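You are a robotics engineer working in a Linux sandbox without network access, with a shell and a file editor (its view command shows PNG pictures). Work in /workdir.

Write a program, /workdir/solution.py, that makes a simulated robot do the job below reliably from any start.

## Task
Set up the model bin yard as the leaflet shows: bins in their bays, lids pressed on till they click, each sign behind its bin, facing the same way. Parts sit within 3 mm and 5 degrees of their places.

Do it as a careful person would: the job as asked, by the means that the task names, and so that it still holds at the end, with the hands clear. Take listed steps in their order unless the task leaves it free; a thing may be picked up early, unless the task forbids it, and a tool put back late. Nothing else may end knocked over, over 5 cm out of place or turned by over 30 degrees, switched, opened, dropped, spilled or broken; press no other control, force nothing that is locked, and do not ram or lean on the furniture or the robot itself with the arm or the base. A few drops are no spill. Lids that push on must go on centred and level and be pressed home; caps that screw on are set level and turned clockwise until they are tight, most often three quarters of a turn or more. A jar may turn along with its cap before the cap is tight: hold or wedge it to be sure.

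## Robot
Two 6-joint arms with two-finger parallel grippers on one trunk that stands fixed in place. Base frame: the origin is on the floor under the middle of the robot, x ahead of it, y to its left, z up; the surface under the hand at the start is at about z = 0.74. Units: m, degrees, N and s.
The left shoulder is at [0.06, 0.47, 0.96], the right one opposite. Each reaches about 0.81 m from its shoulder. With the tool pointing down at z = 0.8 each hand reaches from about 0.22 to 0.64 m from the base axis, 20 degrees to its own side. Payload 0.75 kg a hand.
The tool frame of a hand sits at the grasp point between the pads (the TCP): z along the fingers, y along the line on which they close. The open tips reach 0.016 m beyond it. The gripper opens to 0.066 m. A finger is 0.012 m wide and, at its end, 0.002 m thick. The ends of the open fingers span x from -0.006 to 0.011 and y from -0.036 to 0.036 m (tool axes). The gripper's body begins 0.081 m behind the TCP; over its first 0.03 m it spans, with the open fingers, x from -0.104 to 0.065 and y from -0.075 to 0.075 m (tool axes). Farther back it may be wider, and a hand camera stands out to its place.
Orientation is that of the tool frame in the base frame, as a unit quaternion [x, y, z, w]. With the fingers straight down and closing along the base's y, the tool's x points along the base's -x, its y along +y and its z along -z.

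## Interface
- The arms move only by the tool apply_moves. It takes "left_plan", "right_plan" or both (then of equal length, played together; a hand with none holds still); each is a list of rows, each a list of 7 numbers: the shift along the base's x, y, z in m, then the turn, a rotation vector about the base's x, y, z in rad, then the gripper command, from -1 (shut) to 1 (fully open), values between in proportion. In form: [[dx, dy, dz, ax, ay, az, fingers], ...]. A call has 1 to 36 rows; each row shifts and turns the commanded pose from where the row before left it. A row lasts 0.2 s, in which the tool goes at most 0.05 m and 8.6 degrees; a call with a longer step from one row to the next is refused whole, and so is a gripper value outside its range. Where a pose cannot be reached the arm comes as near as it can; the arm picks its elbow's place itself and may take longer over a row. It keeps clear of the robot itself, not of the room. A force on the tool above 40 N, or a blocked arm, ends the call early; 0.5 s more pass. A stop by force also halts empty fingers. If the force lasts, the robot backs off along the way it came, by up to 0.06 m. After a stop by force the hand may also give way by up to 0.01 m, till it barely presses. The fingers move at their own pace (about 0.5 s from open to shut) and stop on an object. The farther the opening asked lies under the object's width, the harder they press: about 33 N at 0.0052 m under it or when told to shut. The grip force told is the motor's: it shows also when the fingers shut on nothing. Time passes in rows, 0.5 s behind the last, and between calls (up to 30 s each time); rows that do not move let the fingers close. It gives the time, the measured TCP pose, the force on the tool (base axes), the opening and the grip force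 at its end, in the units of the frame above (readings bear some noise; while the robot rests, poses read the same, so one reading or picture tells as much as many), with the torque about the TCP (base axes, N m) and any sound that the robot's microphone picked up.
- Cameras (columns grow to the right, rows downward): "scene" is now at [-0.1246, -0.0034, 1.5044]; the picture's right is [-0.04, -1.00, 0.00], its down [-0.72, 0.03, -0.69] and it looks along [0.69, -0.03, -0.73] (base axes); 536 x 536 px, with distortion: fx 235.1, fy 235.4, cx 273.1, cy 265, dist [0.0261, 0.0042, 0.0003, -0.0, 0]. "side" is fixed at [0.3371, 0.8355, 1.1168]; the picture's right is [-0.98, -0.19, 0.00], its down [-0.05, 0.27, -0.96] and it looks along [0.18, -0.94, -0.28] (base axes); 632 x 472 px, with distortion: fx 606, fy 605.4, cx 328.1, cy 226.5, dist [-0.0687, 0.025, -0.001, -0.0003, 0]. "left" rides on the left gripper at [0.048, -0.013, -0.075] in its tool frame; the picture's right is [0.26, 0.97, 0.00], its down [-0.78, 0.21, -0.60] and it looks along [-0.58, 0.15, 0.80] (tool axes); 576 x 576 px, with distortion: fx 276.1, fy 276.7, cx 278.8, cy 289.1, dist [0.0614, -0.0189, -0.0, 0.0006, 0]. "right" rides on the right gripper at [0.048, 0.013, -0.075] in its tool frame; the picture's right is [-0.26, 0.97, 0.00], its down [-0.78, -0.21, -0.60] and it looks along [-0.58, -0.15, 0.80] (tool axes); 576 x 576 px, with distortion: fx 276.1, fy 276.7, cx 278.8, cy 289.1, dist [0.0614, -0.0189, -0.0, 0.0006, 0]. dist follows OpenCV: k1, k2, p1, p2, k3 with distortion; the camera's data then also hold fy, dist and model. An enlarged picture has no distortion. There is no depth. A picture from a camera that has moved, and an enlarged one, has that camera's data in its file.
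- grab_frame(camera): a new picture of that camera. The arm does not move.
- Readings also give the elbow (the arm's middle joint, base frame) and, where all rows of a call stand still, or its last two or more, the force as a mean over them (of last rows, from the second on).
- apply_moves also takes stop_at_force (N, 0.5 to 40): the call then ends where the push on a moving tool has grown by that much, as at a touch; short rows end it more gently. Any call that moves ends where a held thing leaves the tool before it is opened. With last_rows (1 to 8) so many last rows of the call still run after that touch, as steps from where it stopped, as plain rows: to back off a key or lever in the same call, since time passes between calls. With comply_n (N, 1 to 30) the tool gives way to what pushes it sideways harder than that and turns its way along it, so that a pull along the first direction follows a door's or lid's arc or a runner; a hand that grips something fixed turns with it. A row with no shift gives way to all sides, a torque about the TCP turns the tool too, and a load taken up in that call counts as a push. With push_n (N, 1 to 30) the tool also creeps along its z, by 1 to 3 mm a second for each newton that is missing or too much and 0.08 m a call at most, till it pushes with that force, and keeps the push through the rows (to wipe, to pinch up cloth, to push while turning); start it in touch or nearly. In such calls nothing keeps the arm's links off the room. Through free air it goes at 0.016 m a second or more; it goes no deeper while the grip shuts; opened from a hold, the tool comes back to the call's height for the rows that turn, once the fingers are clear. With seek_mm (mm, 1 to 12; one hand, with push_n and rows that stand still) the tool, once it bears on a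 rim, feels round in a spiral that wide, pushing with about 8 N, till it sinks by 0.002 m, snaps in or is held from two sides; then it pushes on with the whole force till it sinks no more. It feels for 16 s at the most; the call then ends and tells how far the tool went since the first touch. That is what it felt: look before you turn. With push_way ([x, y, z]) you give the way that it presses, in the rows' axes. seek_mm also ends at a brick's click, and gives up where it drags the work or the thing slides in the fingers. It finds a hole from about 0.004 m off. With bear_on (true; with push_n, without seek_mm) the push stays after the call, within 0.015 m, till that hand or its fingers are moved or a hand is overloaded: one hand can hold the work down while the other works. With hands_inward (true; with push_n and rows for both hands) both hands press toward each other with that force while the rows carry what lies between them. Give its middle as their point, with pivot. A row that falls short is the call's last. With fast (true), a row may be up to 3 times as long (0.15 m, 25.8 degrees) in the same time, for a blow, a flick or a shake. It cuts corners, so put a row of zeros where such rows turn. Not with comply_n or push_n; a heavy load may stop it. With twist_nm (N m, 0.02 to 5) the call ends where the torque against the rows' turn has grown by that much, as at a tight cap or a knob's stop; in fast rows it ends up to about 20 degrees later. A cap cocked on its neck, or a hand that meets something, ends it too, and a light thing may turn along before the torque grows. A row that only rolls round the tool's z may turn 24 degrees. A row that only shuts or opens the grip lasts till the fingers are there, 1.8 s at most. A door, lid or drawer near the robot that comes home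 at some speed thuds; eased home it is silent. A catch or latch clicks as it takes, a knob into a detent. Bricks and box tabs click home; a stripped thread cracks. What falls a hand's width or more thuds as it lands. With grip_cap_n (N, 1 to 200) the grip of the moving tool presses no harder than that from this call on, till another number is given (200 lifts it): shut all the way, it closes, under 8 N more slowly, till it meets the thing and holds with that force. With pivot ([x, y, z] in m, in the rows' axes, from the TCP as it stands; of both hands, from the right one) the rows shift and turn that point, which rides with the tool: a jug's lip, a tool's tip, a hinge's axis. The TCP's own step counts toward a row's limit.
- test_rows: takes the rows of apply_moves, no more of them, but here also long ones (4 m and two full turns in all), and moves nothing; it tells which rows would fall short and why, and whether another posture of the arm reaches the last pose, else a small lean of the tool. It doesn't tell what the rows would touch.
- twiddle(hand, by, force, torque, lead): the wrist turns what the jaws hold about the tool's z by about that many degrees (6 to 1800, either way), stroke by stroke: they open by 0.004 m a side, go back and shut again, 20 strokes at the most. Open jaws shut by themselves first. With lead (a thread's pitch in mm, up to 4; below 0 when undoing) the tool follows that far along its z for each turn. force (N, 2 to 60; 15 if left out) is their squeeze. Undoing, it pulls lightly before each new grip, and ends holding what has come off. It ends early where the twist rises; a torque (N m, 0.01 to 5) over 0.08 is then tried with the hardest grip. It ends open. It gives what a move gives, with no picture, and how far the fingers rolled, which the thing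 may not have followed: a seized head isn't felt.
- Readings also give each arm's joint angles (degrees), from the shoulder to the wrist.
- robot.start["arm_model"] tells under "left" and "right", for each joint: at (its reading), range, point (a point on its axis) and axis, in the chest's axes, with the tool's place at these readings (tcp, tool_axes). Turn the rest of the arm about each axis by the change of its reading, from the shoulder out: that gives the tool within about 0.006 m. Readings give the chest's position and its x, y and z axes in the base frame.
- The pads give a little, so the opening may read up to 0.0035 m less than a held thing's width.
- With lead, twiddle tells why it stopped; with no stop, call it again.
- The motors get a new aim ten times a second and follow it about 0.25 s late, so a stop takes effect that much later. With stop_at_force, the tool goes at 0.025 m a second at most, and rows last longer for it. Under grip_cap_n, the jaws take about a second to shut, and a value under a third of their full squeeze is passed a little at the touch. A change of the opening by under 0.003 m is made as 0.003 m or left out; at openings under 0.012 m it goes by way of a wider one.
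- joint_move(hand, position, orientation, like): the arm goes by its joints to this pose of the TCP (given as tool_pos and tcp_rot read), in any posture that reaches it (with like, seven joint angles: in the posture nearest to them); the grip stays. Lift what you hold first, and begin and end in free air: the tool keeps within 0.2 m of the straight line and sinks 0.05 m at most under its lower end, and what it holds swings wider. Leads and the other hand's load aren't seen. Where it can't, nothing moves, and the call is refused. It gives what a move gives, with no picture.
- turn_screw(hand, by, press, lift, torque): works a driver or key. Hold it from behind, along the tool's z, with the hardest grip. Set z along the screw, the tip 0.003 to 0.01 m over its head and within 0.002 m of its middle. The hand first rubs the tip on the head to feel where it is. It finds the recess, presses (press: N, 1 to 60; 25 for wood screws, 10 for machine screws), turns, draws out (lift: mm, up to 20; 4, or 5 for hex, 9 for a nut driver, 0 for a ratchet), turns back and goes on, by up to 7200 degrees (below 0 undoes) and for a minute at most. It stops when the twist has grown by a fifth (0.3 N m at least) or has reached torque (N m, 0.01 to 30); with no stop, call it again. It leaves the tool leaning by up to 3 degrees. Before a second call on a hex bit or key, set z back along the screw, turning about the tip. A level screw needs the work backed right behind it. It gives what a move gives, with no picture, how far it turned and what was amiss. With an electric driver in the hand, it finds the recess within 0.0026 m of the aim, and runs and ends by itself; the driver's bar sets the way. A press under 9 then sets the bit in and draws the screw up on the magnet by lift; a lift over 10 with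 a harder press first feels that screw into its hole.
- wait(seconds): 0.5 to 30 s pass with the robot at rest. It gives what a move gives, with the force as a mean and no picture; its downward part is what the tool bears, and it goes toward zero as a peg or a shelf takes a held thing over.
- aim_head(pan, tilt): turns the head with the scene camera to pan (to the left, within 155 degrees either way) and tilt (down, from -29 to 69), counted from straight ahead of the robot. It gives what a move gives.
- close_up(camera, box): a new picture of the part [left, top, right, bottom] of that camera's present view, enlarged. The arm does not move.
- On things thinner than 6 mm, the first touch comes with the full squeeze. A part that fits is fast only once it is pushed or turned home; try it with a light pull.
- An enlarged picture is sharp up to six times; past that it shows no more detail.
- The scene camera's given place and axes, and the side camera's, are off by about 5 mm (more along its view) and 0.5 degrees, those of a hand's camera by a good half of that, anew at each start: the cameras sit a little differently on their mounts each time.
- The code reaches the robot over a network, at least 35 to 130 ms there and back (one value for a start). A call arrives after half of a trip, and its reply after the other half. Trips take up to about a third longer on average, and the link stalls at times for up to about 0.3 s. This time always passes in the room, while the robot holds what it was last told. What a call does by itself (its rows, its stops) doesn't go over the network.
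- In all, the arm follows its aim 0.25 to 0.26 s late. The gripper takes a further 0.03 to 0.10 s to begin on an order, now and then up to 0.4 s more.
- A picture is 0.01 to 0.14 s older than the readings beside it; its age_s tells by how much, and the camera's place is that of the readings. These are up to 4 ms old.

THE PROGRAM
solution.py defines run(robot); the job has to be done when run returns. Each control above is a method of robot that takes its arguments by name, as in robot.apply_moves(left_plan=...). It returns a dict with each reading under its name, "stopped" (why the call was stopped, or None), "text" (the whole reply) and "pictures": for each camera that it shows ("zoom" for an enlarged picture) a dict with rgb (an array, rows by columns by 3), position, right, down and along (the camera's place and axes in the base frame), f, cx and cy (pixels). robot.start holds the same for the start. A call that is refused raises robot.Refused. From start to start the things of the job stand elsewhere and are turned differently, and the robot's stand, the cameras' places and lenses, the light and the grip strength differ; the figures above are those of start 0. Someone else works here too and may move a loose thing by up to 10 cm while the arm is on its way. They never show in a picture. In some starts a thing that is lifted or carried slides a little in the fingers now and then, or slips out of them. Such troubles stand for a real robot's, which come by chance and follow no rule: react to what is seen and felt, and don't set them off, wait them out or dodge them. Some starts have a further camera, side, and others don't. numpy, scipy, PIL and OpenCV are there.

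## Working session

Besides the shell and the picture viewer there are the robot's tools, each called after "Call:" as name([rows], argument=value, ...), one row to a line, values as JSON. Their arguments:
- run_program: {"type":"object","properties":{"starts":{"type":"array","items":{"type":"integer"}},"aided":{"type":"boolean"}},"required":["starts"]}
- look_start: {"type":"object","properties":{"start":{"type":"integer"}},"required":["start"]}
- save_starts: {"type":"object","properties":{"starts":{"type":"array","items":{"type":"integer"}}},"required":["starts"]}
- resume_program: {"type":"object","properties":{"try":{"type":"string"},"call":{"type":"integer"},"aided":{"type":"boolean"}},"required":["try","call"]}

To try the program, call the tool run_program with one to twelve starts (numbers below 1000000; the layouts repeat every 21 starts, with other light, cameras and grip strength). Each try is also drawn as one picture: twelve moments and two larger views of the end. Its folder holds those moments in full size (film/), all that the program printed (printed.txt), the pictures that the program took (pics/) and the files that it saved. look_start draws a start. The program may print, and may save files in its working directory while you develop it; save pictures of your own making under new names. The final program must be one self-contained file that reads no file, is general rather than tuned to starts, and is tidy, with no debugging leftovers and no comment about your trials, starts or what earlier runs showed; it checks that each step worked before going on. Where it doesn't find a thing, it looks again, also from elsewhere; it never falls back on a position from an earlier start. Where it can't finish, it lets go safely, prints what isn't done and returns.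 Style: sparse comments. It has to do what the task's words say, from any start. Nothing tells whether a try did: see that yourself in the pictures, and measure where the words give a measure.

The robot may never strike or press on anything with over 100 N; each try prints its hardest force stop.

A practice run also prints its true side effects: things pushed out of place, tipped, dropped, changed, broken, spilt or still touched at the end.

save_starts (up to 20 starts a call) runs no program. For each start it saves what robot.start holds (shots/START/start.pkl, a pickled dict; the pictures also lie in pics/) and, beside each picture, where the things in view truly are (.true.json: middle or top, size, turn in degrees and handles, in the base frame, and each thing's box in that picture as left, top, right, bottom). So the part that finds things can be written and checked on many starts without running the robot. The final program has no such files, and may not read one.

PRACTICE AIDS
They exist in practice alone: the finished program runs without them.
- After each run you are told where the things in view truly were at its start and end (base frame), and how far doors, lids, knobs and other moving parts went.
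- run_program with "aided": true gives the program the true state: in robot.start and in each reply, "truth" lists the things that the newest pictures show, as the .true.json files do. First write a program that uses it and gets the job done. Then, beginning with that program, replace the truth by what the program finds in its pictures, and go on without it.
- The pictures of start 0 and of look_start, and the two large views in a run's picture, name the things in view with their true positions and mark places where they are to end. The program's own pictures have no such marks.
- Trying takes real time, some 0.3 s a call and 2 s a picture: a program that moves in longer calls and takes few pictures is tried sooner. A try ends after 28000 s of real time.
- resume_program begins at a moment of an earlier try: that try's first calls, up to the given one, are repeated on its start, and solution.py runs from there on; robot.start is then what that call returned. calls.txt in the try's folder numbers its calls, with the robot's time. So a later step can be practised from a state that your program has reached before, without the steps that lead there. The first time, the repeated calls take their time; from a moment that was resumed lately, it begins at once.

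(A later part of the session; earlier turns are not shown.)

```bash
cd /workdir; cat src/h_plan.py; cat src/g_sight.py
```

```text
# ---------------------------------------------------------------- planning

def clearance(tool, width, points, load=None, floor=TABLE):
    """Least distance of the hand, and of a load given as shape and pose in the hand, from the points and the floor."""
    bodies = [(HAND_BODY, tool), *fingers_at(tool, width)] + ([(load[0], tool @ load[1])] if load else [])
    return min(min(shape.distance(at(inv(T), points)), at(T, shape.V)[:, 2].min() - floor) for shape, T in bodies)


def backed(tool, distance):
    return tool @ pose((0, 0, -distance))


def hold_at(point, heading, tilt, lean, depth=0.0):
    """The tool's pose with the pads on the point and the fingertips so far past it."""
    R = tool_turn(heading * DEG, tilt * DEG, lean * DEG)
    return pose(np.array(point) * MM - R @ (FINGERTIP - UP * depth * MM), R)


class Grasp:
    """A way to hold a thing, in the thing's own frame; closing, the fingers square it to themselves."""

    def __init__(self, point, heading, tilt, lean, depth, width, opening, cost, lift=0.0, twist=0):
        self.T = hold_at(point, heading + twist, tilt, lean, depth)
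        self.in_hand = inv(hold_at(point, heading, tilt, 0, depth))
        self.width, self.opening, self.cost, self.lift = width * MM, opening * MM, cost, lift


def grasps(kind):
    tilts = range(-40, 41, 5)
    if kind == 'base':
        wall = [Grasp((x, WALL_Y, 23 + abs(tilt) / 15 + abs(lean) / 3), heading, tilt, lean, 0, 28, 46,
                      abs(x) / 30 + abs(tilt) / 15 + abs(lean) / 2 + 2 * (x * np.cos(heading * DEG) > 60), 0.045)
                for x in (-160, -140, -100, -60, -20, 20, 60, 100, 140, 160) for heading in (0, 180)
                for tilt in (-35, -20, 0, 15, 30, 40) for lean in (0, -8, 8, -16, 16)]
        ribs = [Grasp((x, -25 + tilt * heading / 450, 11 + abs(tilt) / 15), heading, tilt, 0, 0, 39, 58,
                      3 + abs(x) / 30 + abs(tilt) / 15, 0.02)
                for x in (-82, 0, 82) for heading in (90, -90) for tilt in (-30, -15, 0, 15, 30, 40)]
        return wall + ribs
    # the steep tilts serve to right what has fallen over
    steep = [-135, -120, -90, -60, -52, -45, 45, 52, 60, 90, 120, 135]
    if kind == 'bin':
        # a hand set askew reaches farther
        askew = [(tilt, lean, 0) for tilt in [*tilts, *steep] for lean in range(-16, 17, 4)]
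        askew += [(tilt, lean, twist) for tilt in (25, 30, 35, 40) for lean in range(-8, 9, 4) for twist in (-14, -8, 8, 14)]
        across = [Grasp((0, 0, 57 - max(0, abs(tilt) - 35) / 8), heading, tilt, lean, 6, 47 + np.hypot(lean, twist) / 6, 66,
                        abs(tilt - 10) / 8 + abs(lean) / 1.5 + abs(twist) / 2.5, twist=twist)
                  for heading in (90, -90) for tilt, lean, twist in askew]
        lying = [Grasp((0, 0, 42), heading, tilt, 0, 6, 48, 66, 12 + abs(tilt) / 8)
                 for heading in (0, 180) for tilt in steep if abs(tilt) > 50]
        hemmed_in = [Grasp((0, 0, 46), heading, tilt, 0, -7, 47, 62, 18 + abs(tilt) / 8)
                     for heading in (0, 90, 180, 270) for tilt in (-90, -70, 70, 90)]
        return across + lying + hemmed_in
    if kind == 'lid':
        bar = [Grasp((0, 0, 17.5 + abs(tilt) / 20), heading, tilt, lean, 4, *((29, 44) if heading % 180 else (11, 28)),
                     abs(tilt) / 6 + abs(lean))
               for heading in (0, 90, 180, 270) for tilt in tilts for lean in (0, -6, 6)]
        return bar + [Grasp((0, 0, 9), heading, tilt, 0, 3, 53, 66, 20)
                      for heading in (0, 90, 180, 270) for tilt in [*steep, 180]]
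    # the more the hand tilts, the lower it has to hold a sign to keep the foot in view
    panel = [Grasp((0, 0, np.interp(tilt, (15, 32), (107, 94))), heading, tilt, lean, 6 if abs(tilt) < 45 else 1, 45, 62,
                   abs(tilt - 15) / 6 + np.clip(1.5 * (abs(tilt) - 32), 0, 18) + 1.5 * abs(lean) + 6 * (heading < 0))
             for heading in (90, -90) for tilt in [*tilts, 32, 37, *steep] for lean in (0, -5, 5)]
    return panel + [Grasp((0, 0, z), heading, tilt, 0, 1, 10, 30, 50 - z / 10, twist=twist) for z in (10, 35, 60)
                    for heading in (90, -90) for tilt in (-128, -120, -105, -90, 90, 105, 120, 128) for twist in (0, -15, 15)]


GRASPS = {kind: grasps(kind) for kind in ('base', 'bin', 'lid', 'sign')}


def floor_space(plan, bodies):
    """For each pixel of the plan view, the distance to what stands on the table besides these bodies."""
    _, s, v = cv2.split(plan.hsv)
    taken = ((s > 0.25) | (v < 0.4 * plan.white)).astype(np.uint8)
    own = np.zeros_like(taken)
    for shape, T in bodies:
        cv2.fillConvexPoly(own, cv2.convexHull(plan.project(at(T, shape.V))[0].astype(np.int32)), 1)
    taken[cv2.dilate(own, np.ones((15, 15))) > 0] = 0
    taken = cv2.morphologyEx(taken, cv2.MORPH_OPEN, np.ones((7, 7)))
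    return cv2.distanceTransform(1 - taken, cv2.DIST_L2, 5) * MM


def space_at(space, xy):
    cells = np.clip(np.round((FIELD[1] - xy) / MM).astype(int), 0, np.array(space.shape) - 1)
    return space[cells[..., 0], cells[..., 1]]


def slide_route(space, start, goal, farthest):
    """Poses on which the base slides from start to goal, well clear of other things."""
    axes = [goal[0, 3] + np.arange(-6, 40) * 0.01, goal[1, 3] + np.arange(-45, 46) * 0.01, yaw_of(goal) + np.arange(72) * 5 * DEG]
    axes[1] = axes[1][np.abs(axes[1]) < 0.3]
    places = np.stack(np.meshgrid(axes[0], axes[1], indexing='ij'), -1)
    corners = ring(336, 144, 0) * MM
    rim = np.vstack([np.linspace(a, b, int(norm(b - a) / 0.012)) for a, b in zip(corners, np.roll(corners, 1, 0))])
    room = []
    for yaw in axes[2]:
        xy = places[:, :, None] + (rim @ rz(yaw).T)[:, :2]
        room.append(np.minimum(space_at(space, xy), farthest - xy[..., 0]).min(-1))
    toll = 1 + 60 * np.exp(-np.maximum(np.stack(room, -1), -0.02) / 0.008)
    toll[[0, -1]] = toll[:, [0, -1]] = 1e6
    ids = np.arange(toll.size, dtype=np.int32).reshape(toll.shape)
    steps = np.array(list(itertools.product((-1, 0, 1), repeat=3))[:13])
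    ends = np.stack([np.roll(ids, step, (0, 1, 2)).ravel() for step in steps], 1)
    cost = toll.ravel()[ends]
    cost += toll.reshape(-1, 1)
    cost *= np.linalg.norm(steps * [1, 1, 1.3], axis=1)
    links = csr_matrix((cost.ravel(), ends.ravel(), len(steps) * np.arange(ids.size + 1, dtype=np.int32)))

    def cell(T):
        offs = axes[0] - T[0, 3], axes[1] - T[1, 3], wrap(axes[2] - yaw_of(T))
        return ids[tuple(np.abs(off).argmin() for off in offs)]

    onward = dijkstra(links, False, cell(goal), True)[1]
    chain = [cell(start)]
    while onward[chain[-1]] >= 0:
        chain.append(onward[chain[-1]])
    route = np.array([axis[k] for axis, k in zip(axes, np.unravel_index(chain, ids.shape))]).T
    route = np.vstack([[*start[:2, 3], yaw_of(start)], route[1:-1], [*goal[:2, 3], yaw_of(goal)]])
    route[:, 2] = np.unwrap(route[:, 2])
    for _ in range(3):
        route[1:-1] = (route[:-2] + route[1:-1] + route[2:]) / 3
    return [flat(x, y, TABLE, yaw) for x, y, yaw in route]


def skids(grasp, route):
    """How far the far side of the base may stray by each pose of the route, as it turns between the fingers."""
    lever = -at(grasp.T, FINGERTIP) * [1, 1, 0]
    way = lever / norm(lever)
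    far = way / np.abs(way[:2] / [0.168, 0.072]).max()
    total = [0.0]
    for A, B in zip(route, route[1:]):
        step = at(inv(A) @ B, far) - far
        aside = abs(np.cross(way, step)[2]) + 0.5 * max(0, way @ step)
        twist = abs(gap(A, B)[5]) * max(0, 0.045 - grasp.lift) * 1.5
        total.append(total[-1] + twist + max(0, aside - norm(step) * 0.062 / norm(lever)))
    return np.array(total)


def pick_slide(arms, route, riders, points):
    """The arm and grasp that take the base farthest along the route, and how many poses far."""
    options = []
    for arm, grasp in itertools.product(arms, GRASPS['base']):
        if arm.margin(backed(route[0] @ grasp.T, 0.04)) < 2 * DEG:
            continue
        count, roll = 0, arm.joints(route[0] @ grasp.T)[5]
        for T, skid in zip(route, skids(grasp, route)):
            q = arm.joints(T @ grasp.T)
            if arm.leeway(q) < 2.5 * DEG or abs(q[5] - roll) > 1 or skid > 0.02:
                break
            count, roll = count + 1, q[5]
        options.append((count + 8 * (count == len(route)) - grasp.cost, count, arm, grasp))
    best = None
    for merit, count, arm, grasp in sorted(options, key=lambda option: -option[0]):
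        if best and merit < best[0]:
            break
        start = route[0] @ grasp.T
        if count < 2 or min(clearance(backed(start, d), grasp.opening, np.vstack([points, at(route[0], riders)]))
                            for d in (0, 0.03)) < 5 * MM:
            continue
        clear = next((k for k in range(1, count) if clearance(route[k] @ grasp.T, grasp.opening, points) < 0.009), count)
        merit = clear + 8 * (clear == len(route)) - grasp.cost
        if clear > 1 and (not best or merit > best[0]):
            best = merit, clear, arm, grasp
    if not best:
        raise Trouble('no hand can get at the base')
    return best[2], best[3], best[1]


def reach_for(arm, tool, rise):
    """The joints' leeway in degrees around a pose in which the hand takes or leaves a part."""
    if tool[2, 2] > -np.cos(62 * DEG):
        return -1
    return min(arm.margin(T) for T in (tool, backed(tool, 0.05), shifted(tool, UP * rise))) / DEG


def pick_grasp(arm, part, start, goals, points):
    """Merit, grasp and goal of the best way for the arm to take the part from the start to one of the goals."""
    options = []
    for grasp in GRASPS[part.kind]:
        here = reach_for(arm, start @ grasp.T, 0.03)
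        if here > 1.5:
            cost = grasp.cost + sum(8 * np.exp(-norm(gap(T, grasp.T)[3:]) / (20 * DEG)) for T in part.failed_holds)
            for goal in goals:
                there = reach_for(arm, goal @ inv(grasp.in_hand), 0.045)
                if there > 3:
                    options.append((min(here, 6) + min(there, 12) / 2 - cost - norm(gap(start, goal)[3:]), grasp, goal))
    best, rooms = (-np.inf, None, None), {}
    for merit, grasp, goal in sorted(options, key=lambda option: -option[0]):
        if merit + 12 < best[0]:
            break
        if grasp not in rooms:
            tool, floor = start @ grasp.T, min(part.foot(start), BOARD)
            rooms[grasp] = min(clearance(T, grasp.opening, points, floor=floor)
                               for T in (tool, backed(tool, 0.025), backed(tool, 0.05), shifted(tool, UP * 0.03)))
        if rooms[grasp] > 0.5 * MM:
            room = min(rooms[grasp], clearance(goal @ inv(grasp.in_hand), grasp.width + 0.01, points)) / MM
            merit += min(room, 12) - 4 * max(0, 4 - room)
            if room > 0.5 and merit > best[0]:
                best = merit, grasp, goal
    return best


def free_spots(arm, space, points):
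    """Up to three places on the bare table, well apart and within the arm's reach."""
    grid = np.array(list(itertools.product(np.arange(0.28, 0.62, 0.02), np.arange(-0.5, 0.51, 0.02))))
    room = np.minimum(space_at(space, grid), [np.linalg.norm(points[:, :2] - xy, axis=1).min() for xy in grid])
    merit = np.minimum(room, 0.1) - 0.15 * np.abs(np.linalg.norm(grid - arm.shoulder[:2], axis=1) - 0.43)
    spots = []
    for k in np.argsort(-merit):
        if len(spots) < 3 and room[k] > 0.06 and all(norm(grid[k] - xy) > 0.12 for xy in spots):
            spots.append(grid[k])
    return spots


def pick_stopover(arm, helpers, part, places, spots, points):
    """Arm, grasp and a pose on the table from which the part is better taken to its place, or None."""
    rests = part.rests[1:] if part.kind == 'sign' else part.rests
    poses = [flat(*xy, TABLE, yaw * DEG) @ rest for xy in spots for rest in rests for yaw in range(0, 360, 45)]
    onward = [(pick_grasp(arm, part, T, places, points)[0], T) for T in poses]
    choices = [[T for merit, T in onward if merit > least] for least in (10, 0, -np.inf)]
    choices += [[T for T in poses if lean_of(T) < lean_of(part.T) - 30 * DEG], poses]
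    for goals, helper in itertools.product(choices, helpers):
        _, grasp, goal = pick_grasp(helper, part, part.T, goals, points)
        if grasp:
            return helper, grasp, goal
    return None


def pick_draw(arms, part, space, points):
    """Arm, touch and shift with which the fingertips drag a part to where it is easier to get at."""
    skin, middle = at(part.T, part.skin), part.centre()
    crest = np.r_[middle[:2], skin[np.linalg.norm(skin[:, :2] - middle[:2], axis=1) < 0.012, 2].max()]
    shares = np.linspace(0, 1, 6)
    options = []
    for angle in np.arange(0, 360, 15) * DEG:
        shift = 0.08 * rz(angle)[:, 0]
        rooms = [part.shape.distance(at(inv(shifted(part.T, share * shift)), points)) for share in shares]
        if min(rooms) < min(rooms[0], 5 * MM) - 2 * MM:
            continue
        bare = np.mean([np.minimum(space_at(space, skin[:, :2] + share * shift[:2]), 0.01).mean() for share in shares])
        for arm in arms:
            near = -abs(norm((middle + shift - arm.shoulder)[:2]) - 0.43)
            options.append((near + rooms[-1] + 4 * bare, arm, shift))
    for _, arm, shift in sorted(options, key=lambda option: -option[0]):
        outward = np.arctan2(*(middle - arm.shoulder)[1::-1]) / DEG
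        for tilt, swing in itertools.product(range(0, 61, 10), (0, -45, 45)):
            touch = Grasp(crest / MM, outward + swing, tilt, 0, 0, 16, 16, 0)
            way = [shifted(touch.T, share * shift) for share in shares]
            if min(reach_for(arm, T, 0.03) for T in way) > 1.5:
                if min(clearance(T, touch.opening, points, floor=BOARD - 4 * MM) for T in [*way, backed(touch.T, 0.05)]) > 3 * MM:
                    touch.T = inv(part.T) @ touch.T
                    return arm, touch, shift
    raise Trouble(f'the {part.name} cannot be got at')


def pick_flight(arm, goal, points):
    """Postures that bring the hand to the goal, as low as is safe."""
    load = (arm.held.shape, arm.in_hand) if arm.held else None

    def room(T):
        return clearance(T, arm.width, points, load, TABLE + 0.02)

    ends = [(T[:3, 3], room(T)) for T in (arm.tool, goal)]
    best = (-np.inf, None)
    for height in (0, 0.87, 0.91, 0.95, 0.99, 1.03, 1.07):
        if height and height < min(arm.tool[2, 3], goal[2, 3]):
            continue
        via = [arm.raised(T, height) for T in (arm.tool, goal) if T[2, 3] < height]
        postures = arm.swing(via + [goal])
        spare = min(room(T) - min(0.028, *(near - 2 * MM + 0.3 * norm(T[:3, 3] - p) for p, near in ends))
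                    for T in map(arm.true, postures))
        best = top([best, (spare, postures)])
        if spare > 0:
            break
    return best[1]


def viewpoints(arm, target, height):
    """Reachable poses at that height in which the hand's camera faces the target, the most natural first."""
    toward = np.arctan2(*(target - arm.shoulder)[1::-1])
    found = []
    for swing, tilt in ((0, 0), (-55, 15), (55, 10), (0, -20), (0, 20), (-25, 20), (25, 20), (0, 35)):
        heading = toward + swing * DEG
        away = (height + 0.075 - target[2]) * np.tan((tilt + 28) * DEG) - 0.05
        T = pose((*(target - rz(heading)[:, 0] * away)[:2], height), tool_turn(heading, tilt * DEG))
        if arm.margin(T) > 4 * DEG:
            found.append(T)
    return found


# ---------------------------------------------------------------- keeping track of things

STRAY = spread(0.35, 0.35, 0.1, 0.1)
# points on the top of the robot's own stand
STAND = np.array(list(itertools.product(np.arange(0.175, 0.03, -0.02), np.arange(-0.6, 0.61, 0.02), [0.828])))


class Sight:
    """Knows where things are, and learns the arms' errors from pictures of the base."""

    def __init__(self, robot, arms):
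        self.robot, self.arms = robot, arms
        self.base = Thing('base', 'brown')
        self.parts = [Thing(kind, colour) for kind in ('bin', 'lid', 'sign') for colour in COLUMNS]
        self.covariance = np.diag(np.square(np.r_[ERRORS, ERRORS, 0.01, 0.01, 2 * DEG]))
        self.scene_fix = np.eye(4)
        self.casts, self.mounts, self.read_mounts = {}, {}, {}
        self.scene = self.plan = self.space = None
        for arm in arms:
            self.mount_camera(arm, robot.start['pictures'][arm.side])

    def mount_camera(self, arm, picture):
        """Finds from the fingertips how the hand's camera sits."""
        view = View(picture)
        prior = spread(3, 3, 0.3, 0.3)
        fit = refine(view, fingers_at(arm.tool, arm.width), view.T[:3, 3], prior, reaches=(30, 22, 16, 10, 6, 3, 2))
        self.casts[arm.side] = view.cast
        self.read_mounts[arm.side] = inv(arm.tool) @ view.T
        self.mounts[arm.side] = inv(fit.D @ arm.tool) @ view.T

    def bodies(self, *without):
        return [thing.body() for thing in [self.base, *self.parts] if thing.T is not None and thing not in without]

    def points(self, *without):
        things = [thing for thing in [self.base, *self.parts] if thing.T is not None and thing not in without]
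        return np.vstack([STAND] + [at(thing.T, thing.skin) for thing in things])

    def move_base(self, T):
        T = flat(*T[:2, 3], TABLE, yaw_of(T))
        for part in self.parts:
            if part.home:
                part.T = T @ inv(self.base.T) @ part.T
        self.base.T = T

    def forget_base(self):
        self.covariance[-3:, -3:] += np.diag(np.square([0.015, 0.015, 4 * DEG]))

    def zoom(self, camera, wide, point, radius):
        (u, v), depth = wide.project(point)
        half = float(np.clip(wide.f[0] * radius / max(depth, 0.02), wide.size[0] / 12, wide.size[0] / 3))
        u, v = np.clip([u, v], half, wide.size - half)
        box = [float(u - half), float(v - half), float(u + half), float(v + half)]
        view = View(self.robot.close_up(camera=camera, box=box)['pictures']['zoom'], wide.cast)
        view.T = wide.T
        return view

    def overview(self):
        wide = View(self.robot.grab_frame(camera='scene')['pictures']['scene'])
        self.scene = wide.T, [wide] + [self.zoom('scene', wide, (0.52, y, TABLE), 0.28) for y in (0.38, -0.38, 0)]
        return self.lay_out()

    def lay_out(self):
        T, views = self.scene
        for view in views:
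            view.T = self.scene_fix @ T
        self.plan = None
        self.plan = plan_view(views[0], views[1:])
        return self.plan

    def find_base(self, view, hands=()):
        base = self.base
        others = self.bodies(base) + list(hands)
        best = find(view, base, [] if base.T is None else [base.T], others)
        if best[0] < 0.8:
            best = top([best, find(view, base, guesses(view, base, [pose((0, 0, TABLE))], others, 6), others)])
        trace('find base', round(best[0], 2))
        if best[0] > 0.5:
            self.move_base(best[1])
            self.forget_base()
        return best[0] > 0.5

    def find_part(self, view, part, hands=(), fallen=True):
        """Searches the view for the part: in its place, standing about, or fallen over."""
        others = self.bodies(part) + list(hands)
        best = find(view, part, part.places(self.base.T)[:1] + ([] if part.T is None else [part.T]), others)
        for rests, odds in ((part.rests[:1], 1), (part.rests[1:], fallen * (0.75 if part.taken_from is None else 0.95))):
            if best[0] < 0.75 * odds:
                score, T = find(view, part, guesses(view, part, [shifted(T, UP * BOARD) for T in rests], others, 10), others)
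                best = top([best, (odds * score, T)])
        part.T = best[1] if best[0] > 0.5 else None
        trace('survey', part.name, round(best[0], 2), miss(part))
        return best[0]

    def find_parts(self):
        """Checks the parts against the latest plan view, and searches for those that have moved."""
        held = [arm.held for arm in self.arms]
        for part in self.parts:
            if part.T is not None and part not in held:
                like = likeness(self.plan, part, part.T, self.bodies(part))
                trace('check', part.name, round(like, 2))
                if not part.home and like < 0.7:
                    like, T = find(self.plan, part, [part.T], self.bodies(part))
                    part.T = T if like > 0.65 else part.T
                    trace('refit', round(like, 2), miss(part))
                if like < (0.35 if part.home else 0.65):
                    part.lose()
        scores = {part: self.find_part(self.plan, part, fallen=False) for part in self.parts if part.T is None}
        # what was partly hidden shows better once the things before it are known
        for part in scores:
            if scores[part] < 0.7:
                self.find_part(self.plan, part)

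    def map_floor(self):
        self.space = floor_space(self.plan, self.bodies(*(part for part in self.parts if not part.home)))

    def mend_scene_camera(self):
        """Corrects the scene camera's place so that the latest plan view shows the base where the hands saw it."""
        fit = locate(self.plan, [self.base.body()], self.plan.T[:3, 3], spread(5, 6, 0.5, 0.5), self.bodies(self.base), 24, 1)
        trace('mend', fit.share, fit.count, fit.step / UNITS)
        if fit.good():
            self.scene_fix = inv(fit.D) @ self.scene_fix
            self.lay_out()

    def look(self, arm):
        view = View(self.robot.grab_frame(camera=arm.side)['pictures'][arm.side], self.casts[arm.side])
        self.casts[arm.side] = view.cast
        q = arm.solve(view.T @ inv(self.read_mounts[arm.side]))
        arm.slack, arm.ahead, arm.q = arm.slack + arm.q - q, arm.ahead + arm.q - q, q
        self.attach(arm, view)
        return view

    def attach(self, arm, view):
        view.T = arm.tool @ self.mounts[arm.side]
        if arm.held and arm.held is not self.base:
            arm.held.T = arm.tool @ arm.in_hand

    def see_base(self, arm, view, reach=0):
        """The base's pose as the hand's picture shows it; improves the knowledge of the arm's errors."""
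        base, centre = self.base, arm.tool[:3, 3]
        first = self.arms.index(arm) * len(ERRORS)
        G = np.zeros((6, len(self.covariance)))
        G[:, first:first + len(ERRORS)] = -arm.error_slopes()
        G[:2, -3:-1] = np.eye(2)
        G[:, -1] = np.r_[np.cross(UP, centre - base.T[:3, 3]), UP]
        kept = self.covariance.copy()
        kept[-3:, -3:] += np.diag(np.square([0.3 * MM, 0.3 * MM, 0.1 * DEG]))
        loose = kept.copy()
        loose[-3:, -3:] += np.diag(np.square([0.015, 0.015, 4 * DEG]))
        prior = G @ loose @ G.T + STRAY
        others = self.bodies(base) + fingers_at(arm.tool, arm.width)
        fit = locate(view, [base.body()], centre, prior, others, reach, 0.75)
        if reach and not fit.good(0.88):
            # the bays repeat, so the fit may have slipped along the base
            starts = [pose(base.T[:3, 0] * along * MM) @ fit.D for along in (-82, -41, 41, 82)]
            fits = [refine(view, [base.body()], centre, prior, others, D, (12, 8, 5, 3, 2)) for D in starts]
            fit = max([fit] + [each for each in fits if each.good(0.84)], key=lambda each: each.count * each.share)
        surprising = fit.step @ np.linalg.solve(prior, fit.step) > 7
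        trace('  base', arm.side, round(fit.share, 2), fit.count, (fit.step / UNITS).round(1), 'SURPRISE' * int(surprising))
        if not fit.good(0.84 if surprising else 0.7, 25 if arm.held and not reach else 60):
            return None
        pull = (fit.information + np.linalg.inv(prior)) @ fit.step
        for P in (kept, loose):
            stiffness = np.linalg.inv(G @ P @ G.T + STRAY)
            after = np.linalg.inv(fit.information + stiffness)
            step = after @ pull
            if step @ stiffness @ step < 25:
                break
        gain = P @ G.T @ stiffness
        change = gain @ step
        self.covariance = P - gain @ (np.linalg.inv(stiffness) - after) @ gain.T
        seen = inv(arm.tool) @ fit.D @ base.T
        for number, each in enumerate(self.arms):
            each.error = each.error + change[number * len(ERRORS):(number + 1) * len(ERRORS)]
        self.move_base(flat(*(base.T[:2, 3] + change[-3:-1]), TABLE, yaw_of(base.T) + change[-1]))
        self.attach(arm, view)
        trace('    ->', miss(base), (arm.error[:6] / DEG).round(1))
        return arm.tool @ seen

    def track_base(self, arm):
        """Finds the held base again, which turns between the fingers as it drags on the table."""
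        view, tip = self.look(arm), at(arm.tool, FINGERTIP)
        best = (0, arm.tool @ arm.in_hand)
        for angle in (0, -6, 6, -12, 12, -18, 18, -24, 24):
            self.move_base(about(tip, np.r_[0, 0, 0, UP * angle * DEG]) @ arm.tool @ arm.in_hand)
            others = self.bodies(self.base) + fingers_at(arm.tool, arm.width)
            fit = refine(view, [self.base.body()], tip, spread(6, 2, 0.5, 5), others, reaches=(22, 14, 8, 5, 3, 2))
            if fit.good(0.6, 50) and fit.share > best[0]:
                best = fit.share, fit.D @ self.base.T
            if best[0] > 0.85:
                break
        self.move_base(best[1])
        self.forget_base()
        trace('  track', round(best[0], 2), angle, miss(self.base), arm.width, arm.force, (gap(arm.tool @ arm.in_hand, self.base.T) / UNITS).round(1))
        arm.in_hand = inv(arm.tool) @ self.base.T
        return best[0] > 0

    def need_base(self, arm, view):
        for reach in (0, 50):
            if (seen := self.see_base(arm, view, reach)) is not None:
                return seen
        raise Trouble('the base is not where it was')

    def see(self, arm, view, part, prior, reach=0, poses=None, sure=0.75):
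        """Fits a part to the hand's picture, from its pose as known or from each of the poses in turn."""
        others = self.bodies(part) + fingers_at(arm.tool, arm.width)
        found = []
        for T in poses or [part.T]:
            fit = locate(view, [part.body(T)], part.centre(T), prior, others, reach, 0.6)
            like = likeness(view, part, fit.D @ T, others)
            trace('  ', part.name, round(fit.share, 2), fit.count, round(like, 2), (fit.step / UNITS).round(1))
            quality = fit.share * like * fit.good(0.42, 25)
            found.append((quality * wheel_odds(view, part, fit.D @ T, others), quality, fit.D @ T))
            if quality > 0.5 and fit.share > sure:
                break
        _, quality, T = top(found)
        if quality < 0.3:
            return 0
        part.T = T
        trace('    ->', miss(part))
        if arm.held is part:
            arm.in_hand = inv(arm.tool) @ part.T
        return quality

    def see_loose(self, arm, view, part, reach):
        """Fits a part that lies about, which may be turned, tilted or farther off than thought."""
        before = part.T
        quality = self.see(arm, view, part, spread(6, 3, 0.7, 4), reach, part.twins(before), 1)
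        if quality < 0.5:
            first = part.T
            if self.see(arm, view, part, spread(12, 8, 8, 10), 70, part.twins(before), 1) > 1.1 * quality:
                return True
            part.T = first
        return quality > 0

    def see_neighbours(self, arm, view, part):
        for other in self.parts:
            if other is not part and other.T is not None and not other.home and norm(other.centre() - part.centre()) < 0.15:
                before = other.T
                shown = view.inside(view.project(other.centre())[0], 30)
                if shown and self.see(arm, view, other, spread(6, 2, 0.5, 3), 40) < 0.5:
                    other.T = before

    def unmoved(self, arm, view, prior):
        """Whether the held part's pose as known fits the picture about as well as any other."""
        part = arm.held
        others = self.bodies(part) + fingers_at(arm.tool, arm.width)
        known = refine(view, [part.body()], part.centre(), spread(0.1, 0.1, 0.1, 0.1), others, reaches=(2,))
        best = locate(view, [part.body()], part.centre(), prior, others, 0, 0.6)
        trace('   unmoved', round(known.share, 2), round(best.share, 2), (best.step / UNITS).round(1))
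        return known.good(0.5) and best.share < known.share + 0.18

    def see_held(self, arm, view, prior):
        """Fits the held part, which may have swung between the fingertips."""
        part, tool = arm.held, arm.tool
        tip = at(tool, FINGERTIP)
        poses = [about(tip, np.r_[0, 0, 0, tool[:3, 1] * angle * DEG]) @ part.T for angle in (0, -10, 10, -22, 22)]
        quality = self.see(arm, view, part, prior)
        if quality < 0.42 and not self.see(arm, view, part, spread(5, 5, 6, 4), 30, [part.T, *poses]) and not quality:
            raise Trouble(f'the {part.name} is not seen in the hand')
```

```bash
cd /workdir; cat src/d_parts.py src/e_arm.py src/f_find.py
```

```text
# ---------------------------------------------------------------- the parts of the model

# Each part has its origin under its middle, x to the right and y to the back, as the leaflet shows it.
COLUMNS = {'blue': -123, 'yellow': -41, 'red': 41, 'green': 123}
SLAB, WALL, WALL_Y = 18, 40, 58
# how deep a part sinks in from the rim, and its y and z on the base then
DEPTHS = {'bin': 9 * MM, 'lid': 5 * MM, 'sign': 20 * MM}
PLACES = {'bin': (-18.1, 9), 'lid': (-18.1, 81), 'sign': (WALL_Y, 20)}
# how far aside, how far up and how leaning a part that sits in its place may look
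SEATS = {'bin': (4 * MM, 2.7 * MM, 4 * DEG), 'lid': (6 * MM, 7 * MM, 12 * DEG), 'sign': (7 * MM, 2.7 * MM, 6 * DEG)}
# a bin enters a little too far back: its wheels roll it into the bay
ENTRIES = {'bin': pose((0, 2.5 * MM, 0)), 'lid': np.eye(4), 'sign': np.eye(4)}


def base_shape():
    shape = Shape()
    shape.solid(block(336, 144, 0, SLAB), 'dark')
    shape.outline(ring(336, 144, SLAB), 'plain', sides=(1, 2, 3))
    shape.solid(block(336, 28, SLAB, WALL, y=WALL_Y), 'brown')
    shape.outline(ring(336, 28, WALL, y=WALL_Y), 'plain')
    half = [(21.25, -40.4), (21.25, -10), (26.8, -10), (26.8, 11.8)]
    bay = half + [(-x, y) for x, y in half[::-1]]
    for column in COLUMNS.values():
        shape.outline([(column + x, y, SLAB) for x, y in bay], 'dark')
        shape.outline(ring(74, 16, SLAB + 0.4, 0, column, -58), 'light')
        shape.outline(ring(10.7, 10.7, WALL, 0, column, WALL_Y), 'dark')
    return shape


def bin_shape(colour):
    shape = Shape()
    shape.solid(np.vstack([ring(40, 42, 0, 4), ring(50, 52, 75.5, 4.5), ring(49, 51, 76, 4)]), colour)
    shape.outline(ring(45, 47, 76, 2.7), 'plain')
    shape.solid(block(33.5, 3.4, 68, 71.4, y=32), colour)
    angles = np.linspace(0, 2 * np.pi, 14, endpoint=False)
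    for side in (1, -1):
        shape.solid([(side * x, 19 + 10 * np.cos(a), 10 + 10 * np.sin(a)) for x in (21.4, 25.7) for a in angles], 'black')
    return shape


def lid_shape(colour):
    shape = Shape()
    shape.solid(block(44, 46, 0, 4))
    shape.solid(block(53, 55, 4, 12, 1.8), colour)
    shape.solid(block(30, 12, 10, 24, 2), colour)
    shape.outline(ring(52, 54, 11.5), 'plain')
    shape.outline(ring(29, 11, 23.5), 'plain')
    return shape


def sign_shape(colour):
    shape = Shape()
    shape.solid(np.vstack([ring(7.6, 7.6, 0), ring(10, 10, 1.6), ring(10, 10, 84)]), 'plain')
    shape.solid(block(46, 12, 84, 130, 1.1), colour)
    shape.outline([(x, -6.15, 107 + y) for x, y, _ in ring(37.1, 37.1, 0, 2.5)], 'pale')
    return shape


def finger_shape(side):
    shape = Shape()
    corners = [(8.6, 0, 16.6), (8.6, 1.6, 16.6), (-1.2, -0.1, 16.4), (-26.1, 6.6, -55), (22, 4, -55),
               (19.4, 22.8, -35), (-10, 22.8, -35)]
    shape.solid(np.array(corners) * [1, side, 1], 'black')
    shape.solid(block(54, 66, -95, -27, 12, x=5, y=side * 39))
    return shape


FINGERS = {side: finger_shape(side) for side in (1, -1)}
FINGERTIP = np.array([3.7, 0, 16.4]) * MM


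def fingers_at(tool, width):
    return [(shape, tool @ pose((0, side * width / 2, 0))) for side, shape in FINGERS.items()]


def hand_shape():
    shape = Shape()
    shape.solid(block(80, 150, -115, -81))
    shape.solid(block(66, 50, -145, -81, x=-71))
    shape.solid(block(34, 56, -100, -62, x=51))
    shape.solid(block(90, 90, -250, -115))
    return shape


HAND_BODY = hand_shape()


SHAPES = {'base': lambda colour: base_shape(), 'bin': bin_shape, 'lid': lid_shape, 'sign': sign_shape}
# the ways down, in its own frame, with which a thing can lie on the table; standing comes first
DOWNS = {'base': [-UP], 'bin': [-UP, (1, 0, 0), (-1, 0, 0), (0, 1, 0), (0, -1, 0), UP],
         'lid': [-UP, (1, 0, 0), (0, 1, 0), UP, (0, 1, 1)], 'sign': [-UP, (0, 1, 0), (0, -1, 0), (1, 0, 0), (-1, 0, 0)]}


class Thing:
    def __init__(self, kind, colour):
        self.kind, self.colour = kind, colour
        self.name = 'base' if kind == 'base' else f'{colour} {kind}'
        self.shape = SHAPES[kind](colour)
        self.middle = next(self.shape.V[ids] for ids, _, tint in self.shape.solids if tint == colour).mean(0)
        self.skin = self.shape.skin()
        self.rests = [self.rest(down) for down in DOWNS[kind]]
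        self.T = self.last_seen = self.taken_from = None
        self.home = self.clicked = self.back_to_front = False
        self.failed_holds, self.not_at, self.tries = [], [], 0

    def rest(self, down):
        """Its pose when it lies that way on a floor at height 0."""
        planes = ConvexHull(self.shape.V).equations
        face = planes[np.argmax(planes[:, :3] @ down / -(planes @ [*self.middle, 1]))]
        R = Rotation.align_vectors([-UP], [face[:3]])[0].as_matrix()
        return pose(-face[3] * UP - R @ self.middle * [1, 1, 0], R)

    def lose(self):
        self.last_seen, self.T, self.home = self.centre(), None, False

    def refuted(self, T):
        """Whether a close look has shown that it does not lie so."""
        return any(norm(self.centre(T) - self.centre(other)) < 0.012 and T[2, :3] @ other[2, :3] > 0.9 for other in self.not_at)

    def body(self, T=None):
        return self.shape, self.T if T is None else T

    def centre(self, T=None):
        return at(self.T if T is None else T, self.middle)

    def foot(self, T=None):
        return at(self.T if T is None else T, self.shape.V)[:, 2].min()

    def twins(self, T):
        """The pose and those that are easily mistaken for it."""
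        turns = {'base': [0], 'bin': [0, 90, 180, 270], 'lid': [0, 90], 'sign': [0, 180]}[self.kind]
        return [T @ flat(0, 0, 0, angle * DEG) for angle in turns]

    def places(self, base):
        """The poses in which it is to go onto a base in that pose."""
        T = base @ pose(np.array([COLUMNS[self.colour], *PLACES[self.kind]]) * MM)
        turned = T @ flat(0, 0, 0, np.pi)
        return [T, turned] if self.kind == 'lid' else [turned] if self.back_to_front else [T]

    def place(self, base):
        return min(self.places(base), key=lambda T: norm(gap(T, self.T)[3:]))

    def seated(self, base, strain=0.0):
        off, (aside, up, lean) = gap(self.place(base), self.T), SEATS[self.kind]
        return norm(off[:2]) < aside and abs(off[2]) < up and norm(off[3:5]) < lean + strain and abs(off[5]) < 5 * DEG


# ---------------------------------------------------------------- arms

UPPER, FOREARM, HAND = np.array([0.06, 0, 0.3]), 0.3, 0.1997
LIMITS = np.array([[-150, 150], [-100, 66], [36, 168], [-160, 160], [14, 120], [-165, 165]]) * DEG
# how far each joint's aim runs ahead before the joint follows
PLAY = np.array([0.16, 0.74, 0.37, 0.22, 0.24, 0.19]) * DEG
# likely size of an arm's errors: joint offsets, its stand's place and turn, its hand's place and turn
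ERRORS = np.r_[np.array([1.2, 0.8, 0.8, 2.5, 2, 2.5]) * DEG, np.array([1.5, 1.5, 3]) * MM, np.array([0.4, 0.4, 0.1]) * DEG,
               np.ones(3) * MM, np.ones(3) * 0.4 * DEG]
OPEN = 0.066


class Trouble(Exception):
    """A step did not work out."""


def tool_turn(heading, tilt=0.0, lean=0.0):
    """Fingers down and the camera looking along the heading; tilt swings the tips that way, lean to the side."""
    return rz(heading) @ rx(lean) @ ry(np.pi - tilt)


class Arm:
    """Poses are where the tool truly is, as far as the errors of the readings are known."""

    def __init__(self, robot, side):
        self.robot, self.side = robot, side
        self.shoulder = np.array([0.06, 0.47 if side == 'left' else -0.47, 0.9601])
        self.rest = pose((0.33, 1.06 * self.shoulder[1], 1.05), tool_turn(0))
        self.error = np.zeros(len(ERRORS))
        self.slack, self.ahead = np.zeros(6), np.zeros(6)
        self.fingers = 1.0
        self.held = self.in_hand = self.held_width = None
        self.held_over = False
        self.note(robot.start)

    def note(self, reply):
        R = Rotation.from_quat(reply[self.side + '_tcp_rot']).as_matrix()
        self.q = self.solve(pose(reply[self.side + '_tool_pos'], R))
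        self.width = reply[self.side + '_gripper_width']
        self.force = np.array(reply[self.side + '_ft_force'])

    def forward(self, q):
        R = rz(q[0]) @ ry(q[1])
        elbow = self.shoulder + R @ UPPER
        R = R @ ry(q[2])
        wrist = elbow + FOREARM * R[:, 2]
        R = R @ rz(q[3]) @ ry(q[4]) @ rz(q[5])
        return pose(wrist + HAND * R[:, 2], R)

    def solve(self, T):
        x, y, z = T[:3, 3] - HAND * T[:3, 2] - self.shoulder
        a = norm(UPPER)
        bend = np.arccos(np.clip((x * x + y * y + z * z - a * a - FOREARM ** 2) / (2 * a * FOREARM), -1, 1))
        rise = np.arctan2(np.hypot(x, y), z) - np.arctan2(FOREARM * np.sin(bend), a + FOREARM * np.cos(bend))
        crank = np.arctan2(UPPER[0], UPPER[2])
        swing = np.arctan2(y, x)
        W = (rz(swing) @ ry(rise + bend)).T @ T[:3, :3]
        return np.array([swing, rise - crank, bend + crank, np.arctan2(W[1, 2], W[0, 2]),
                         np.arccos(np.clip(W[2, 2], -1, 1)), np.arctan2(W[2, 1], -W[2, 0])])

    def true(self, q, error=None):
        e = self.error if error is None else error
        return about(self.shoulder, e[6:12]) @ self.forward(q + e[:6]) @ about(np.zeros(3), e[12:])

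    def joints(self, T):
        e = self.error
        return self.solve(inv(about(self.shoulder, e[6:12])) @ T @ inv(about(np.zeros(3), e[12:]))) - e[:6]

    @property
    def tool(self):
        return self.true(self.q)

    def error_slopes(self):
        T = self.tool
        return np.array([gap(T, self.true(self.q, self.error + d)) for d in np.eye(len(ERRORS)) * 1e-4]).T / 1e-4

    def leeway(self, q):
        """How far the joints would be from their limits."""
        return np.minimum(q - LIMITS[:, 0], LIMITS[:, 1] - q).min()

    def margin(self, T):
        return self.leeway(self.joints(T))

    def send(self, postures, short=True, **options):
        """Moves the joints' aims as the postures differ from the present one; False if something stopped that."""
        before = self.q
        poses = [self.forward(q) for q in [before, *postures]]
        steps = []
        for A, B in zip(poses, poses[1:]):
            step = gap(A, B)
            n = int(max(norm(step[:3]) / 0.048, norm(step[3:]) / (8.3 * DEG))) + 1
            steps += [step / n] * n
        for first in range(0, len(steps), 36):
            rows = [[*map(float, step), self.fingers] for step in steps[first:first + 36]]
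            reply = self.robot.apply_moves(**{self.side + '_plan': rows}, **options)
            self.note(reply)
            if self.held and self.held.kind == 'lid' and 'snap' in str(reply.get('heard')):
                self.held.clicked = True
            odd = [l for l in reply['text'].split('\n') if not l.startswith(('t:', 'left', 'right', 'chest', 'head', 'truth', 'stops so'))]
            if odd:
                trace('   !', str(odd)[:400])
            if reply['stopped']:
                break
        if short:
            self.slack = np.clip(self.slack + postures[-1] - self.q, -PLAY - 0.08 * DEG, PLAY + 0.08 * DEG)
        else:
            for step in np.diff([before, *postures], axis=0):
                self.slack = np.clip(self.slack + step, -PLAY, PLAY)
        self.ahead = self.ahead + postures[-1] - self.q
        if reply['stopped']:
            self.slack, self.ahead = np.zeros(6), np.zeros(6)
        if self.held and (self.width < self.held_width - 6 * MM or 'left the tool' in str(reply['stopped'])):
            lost, self.held = self.held, None
            lost.T = self.tool @ self.in_hand if lost.kind != 'base' else lost.T
            raise Trouble(f'the {lost.name} slipped out')
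        return not reply['stopped']

    def line(self, goals, stride=0.03, start=None):
        """Postures that take the tool on straight lines through the goals."""
        postures = []
        for A, B in zip([self.tool if start is None else start, *goals], goals):
            step = gap(A, B)
            n = int(max(norm(step[:3]) / stride, norm(step[3:]) / (5 * DEG))) + 1
            postures += [self.joints(moved(A, t * step)) for t in np.arange(1, n + 1) / n]
        return postures

    def swing(self, goals):
        """Postures that take the joints evenly from one goal to the next."""
        postures = [self.q]
        for goal in goals:
            a, b = postures[-1], self.joints(goal)
            n = int(max(norm(gap(self.true(a), goal)[:3]) / 0.032, np.abs(b - a).max() / (7.5 * DEG))) + 1
            postures += list(np.linspace(a, b, n + 1)[1:])
        return postures[1:]

    def raised(self, T, height):
        """The pose lifted to at least that height, and drawn in as far as the reach demands."""
        lifted = shifted(T, UP * max(0, height - T[2, 3]))
        inward = (self.shoulder - T[:3, 3]) * [1, 1, 0]
        options = [shifted(lifted, share * inward) for share in np.arange(0, 0.3, 0.02)]
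        return max(options, key=lambda each: min(self.margin(each), 2 * DEG))

    def follow(self, postures, **options):
        """Goes through the postures, with each joint's aim ahead by its play."""
        lead, aims = -self.slack, []
        for q, step in zip(postures, np.diff([self.q, *postures], axis=0)):
            lead = np.clip(lead + self.slack + 4 * step, -PLAY, PLAY) - self.slack
            aims.append(q + lead)
        return self.send(aims, len(aims) < 3, **options)

    def travel(self, goals, stride=0.03, **options):
        postures = self.line(goals, stride)
        return self.follow(postures, **options) if len(postures) > 2 else self.nudge(goals[-1], **options)

    def brace(self):
        """Call while nothing bears on the tool, before the moves made with bear."""
        self.ahead = self.slack.copy()

    def bear(self, goals, stride):
        """Aims at the goals like a spring, however far something holds the tool back."""
        aim = self.q + self.ahead - self.slack
        return self.follow([q + self.slack - self.ahead for q in self.line(goals, stride, self.true(aim))])

    def nudge(self, goal, **options):
        """A short move that first takes up the play of the joints, so that they start together."""
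        wanted = self.joints(goal) - self.q
        weight = np.tanh(wanted / (0.12 * DEG))
        taut = self.q + weight * PLAY - np.abs(weight) * self.slack
        return self.send([taut + share * wanted for share in (0, 0.3, 0.65, 1)], **options)

    def settle(self, goal, within=1.5 * MM, tries=4):
        for _ in range(tries):
            off = gap(self.tool, goal)
            if norm(off[:3]) < within and norm(off[3:]) < 1.5 * DEG:
                return
            self.travel([goal])

    def push(self, newtons, shift=None, **options):
        """Presses down, on the spot or along the shift."""
        postures = [self.q] * 6 if shift is None else self.line([shifted(self.tool, shift)], 4 * MM)
        self.send(postures, push_n=newtons, push_way=[0, 0, -1], **options)
        self.slack = np.zeros(6)

    def grip(self, width, **options):
        self.fingers = float(np.clip(2 * width / OPEN - 1, -1, 1))
        self.send([self.q], **options)

    def release(self, width=OPEN):
        self.held = None
        self.grip(width)


# ---------------------------------------------------------------- finding things on the table

def plan_view(wide, tiles):
    """The scene camera's pictures joined into one that looks straight down, a pixel to a millimetre."""
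    eye = wide.T[:3, 3]
    rows, columns = np.round((FIELD[1] - FIELD[0]) / MM).astype(int)
    corners = np.float32([[0, 0], [columns, 0], [columns, rows], [0, rows]])
    ground = np.c_[FIELD[1] - MM * corners[:, ::-1], np.full(4, TABLE)]

    def laid(view, image):
        H = cv2.getPerspectiveTransform(view.project(ground)[0].astype(np.float32), corners)
        return cv2.warpPerspective(image, H, (int(columns), int(rows)))

    rgb = laid(wide, wide.raw)
    brightness = rgb.mean(2)
    for tile in tiles:
        covered = laid(tile, np.ones(tile.size[::-1], np.float32)) > 0.999
        if covered.any():
            sharp = laid(tile, tile.raw)[covered]
            rgb[covered] = sharp * (brightness[covered].mean() / sharp.mean())
    cy, cx = (FIELD[1] - eye[:2]) / MM + 0.5
    return View({'rgb': rgb, 'position': eye, 'right': [0, -1, 0], 'down': [-1, 0, 0], 'along': -UP,
                 'f': (eye[2] - TABLE) / MM, 'cx': cx, 'cy': cy}, wide.cast)


def painted(view, bodies, corner, size, colour):
    """A window in which 1 marks the colour, 2 what is black, 3 the first body's rest and 4 the other bodies."""
    canvas = np.zeros(size[::-1], np.uint8)
    layers = []
    for number, (shape, T) in enumerate(bodies):
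        uv, depth = view.project(at(T, shape.V))
        for ids, _, kind in shape.solids:
            if depth[ids].min() > 0.005:
                mark = 4 if number else 1 if kind == colour else 2 if kind == 'black' else 3
                layers.append((norm(at(T, shape.V[ids].mean(0)) - view.T[:3, 3]) + 0.2 * (kind == 'dark'), uv[ids], mark))
    for _, points, mark in sorted(layers, key=lambda layer: -layer[0]):
        cv2.fillConvexPoly(canvas, cv2.convexHull(np.round((points - corner) * 16).astype(np.int32)), mark, shift=4)
    shape, T = bodies[0]
    sight = at(inv(T), view.T[:3, 3])
    panel = [a for a, _, kind, normal in shape.lines if kind == 'pale' and normal @ (sight - shape.V[a]) > 0]
    if panel:
        points = view.project(at(T, shape.V[panel]))[0]
        cv2.fillConvexPoly(canvas, cv2.convexHull(np.round((points - corner) * 16).astype(np.int32)), 3, shift=4)
    return canvas


def claimed(view, bodies, corner, size, colour):
    """Where in a window the bodies account for the colour."""
    mask = np.zeros(size[::-1], bool)
    for shape, T in bodies:
        if any(kind == colour for _, _, kind in shape.solids):
            mask |= painted(view, [(shape, T)], corner, size, colour) == 1
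    return mask


def window(image, corner, size):
    return cv2.warpAffine(image, np.array([[1, 0, -corner[0]], [0, 1, -corner[1]]], float), tuple(map(int, size)))


def frame_of(view, thing, T, border):
    uv = np.clip(view.project(at(T, thing.shape.V))[0], -200, view.size + 200)
    corner = np.floor(uv.min(0)).astype(int) - border
    return corner, np.ceil(uv.max(0)).astype(int) + border - corner


def likeness(view, thing, T, others=(), alone=False):
    """How well the thing's colours agree with the picture there, from 0 to 1; alone: where no other body has them."""
    corner, size = frame_of(view, thing, T, 12)
    marks = painted(view, [thing.body(T), *others], corner, size, thing.colour)
    seen = window(np.ones(view.size[::-1], np.float32), corner, size) > 0
    tint, black = window(view.tint(thing.colour), corner, size), window(view.tint('black'), corner, size)
    own, wheels = (marks == 1) & seen, (marks == 2) & seen
    near = cv2.dilate(own.astype(np.uint8), np.ones((17, 17))).astype(bool) & ~own & (marks != 4)
    if alone:
        own &= ~claimed(view, others, corner, size, thing.colour)
    # deep shade tells little about the colour
    lit = 1 - 0.75 * black * (1 - tint)
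    return (tint[own].sum() + 2 * black[wheels].sum()) / (lit[own].sum() + 2 * wheels.sum() + tint[near].sum() + 30)


def wheel_odds(view, thing, T, others):
    """Above 1 if the wheels that would show are seen, below 1 if not: this tells a bin's back from its front."""
    corner, size = frame_of(view, thing, T, 1)
    marks = painted(view, [thing.body(T), *others], corner, size, thing.colour)
    evidence = window(2 * view.tint('black') - 1, corner, size)[marks == 2].sum() / ((marks == 1).sum() + 30)
    return np.exp(np.clip(6 * evidence, -0.45, 0.45))


def patches(tint, colour, least):
    mask = cv2.morphologyEx((tint > 0.5).astype(np.uint8), cv2.MORPH_CLOSE, np.ones((5, 5)))
    _, _, stats, middles = cv2.connectedComponentsWithStats(mask)
    found = []
    for (x, y, w, h, area), middle in zip(stats[1:], middles[1:]):
        if area >= least:
            found.append(middle)
            if min(w, h) > 20 and 90 < max(w, h) < 260 and colour != 'brown':
                found += [np.array([x + w * a, y + h * b]) for a in (0.25, 0.75) for b in (0.25, 0.75)]
    return found


def guesses(view, thing, rests, others, count, reach=24):
    """The likeliest places where a patch of the thing's colour has the thing's outline."""
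    taken = claimed(view, others, np.zeros(2), view.size, thing.colour).astype(np.uint8)
    tint, black = view.tint(thing.colour) * (1 - cv2.dilate(taken, np.ones((5, 5)))), view.tint('black')
    found = []
    for middle, rest in itertools.product(patches(tint, thing.colour, 1500 if thing.kind == 'base' else 250), rests):
        ground = view.on_level(middle, thing.centre(rest)[2])
        if not within(ground, FIELD):
            continue
        for yaw in np.arange(0, 360, 6 if thing.kind == 'base' else 15) * DEG:
            T = flat(0, 0, 0, yaw) @ rest
            T = shifted(T, ground - thing.centre(T))
            corner, size = frame_of(view, thing, T, 8)
            marks = painted(view, [thing.body(T)], corner, size, thing.colour)
            own, wheels = (marks == 1).astype(np.float32), (marks == 2).astype(np.float32)
            weights = own - (cv2.dilate(own, np.ones((15, 15))) - own)
            score = cv2.matchTemplate(window(tint, corner - reach, size + 2 * reach), weights, cv2.TM_CCORR)
            if wheels.any():
                score += cv2.matchTemplate(window(black, corner - reach, size + 2 * reach), 2 * wheels, cv2.TM_CCORR)
            _, best, _, place = cv2.minMaxLoc(score / (own.sum() + 2 * wheels.sum() + 30))
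            found.append((best, shifted(T, view.on_level(middle + np.array(place) - reach, ground[2]) - ground)))
    kept = []
    for best, T in sorted(found, key=lambda item: -item[0]):
        if best < 0.25 or len(kept) == count:
            break
        if all(norm(off[:3]) > 0.02 or norm(off[3:]) > 25 * DEG for off in (gap(T, other) for other in kept)):
            kept.append(T)
    return kept


def find(view, thing, starts, others):
    """How well the thing fits the picture near the best of these poses, and its pose there."""
    def tried(T):
        fit = refine(view, [thing.body(T)], thing.centre(T), spread(10, 1, 0.3, 10), others)
        return np.sqrt(fit.share * likeness(view, thing, fit.D @ T, others, True)) * min(1, fit.count / 15), fit.D @ T

    found = [(score, T) for score, T in map(tried, starts) if not thing.refuted(T)]
    return top(map(tried, thing.twins(top(found)[1]))) if found else (0, None)
```

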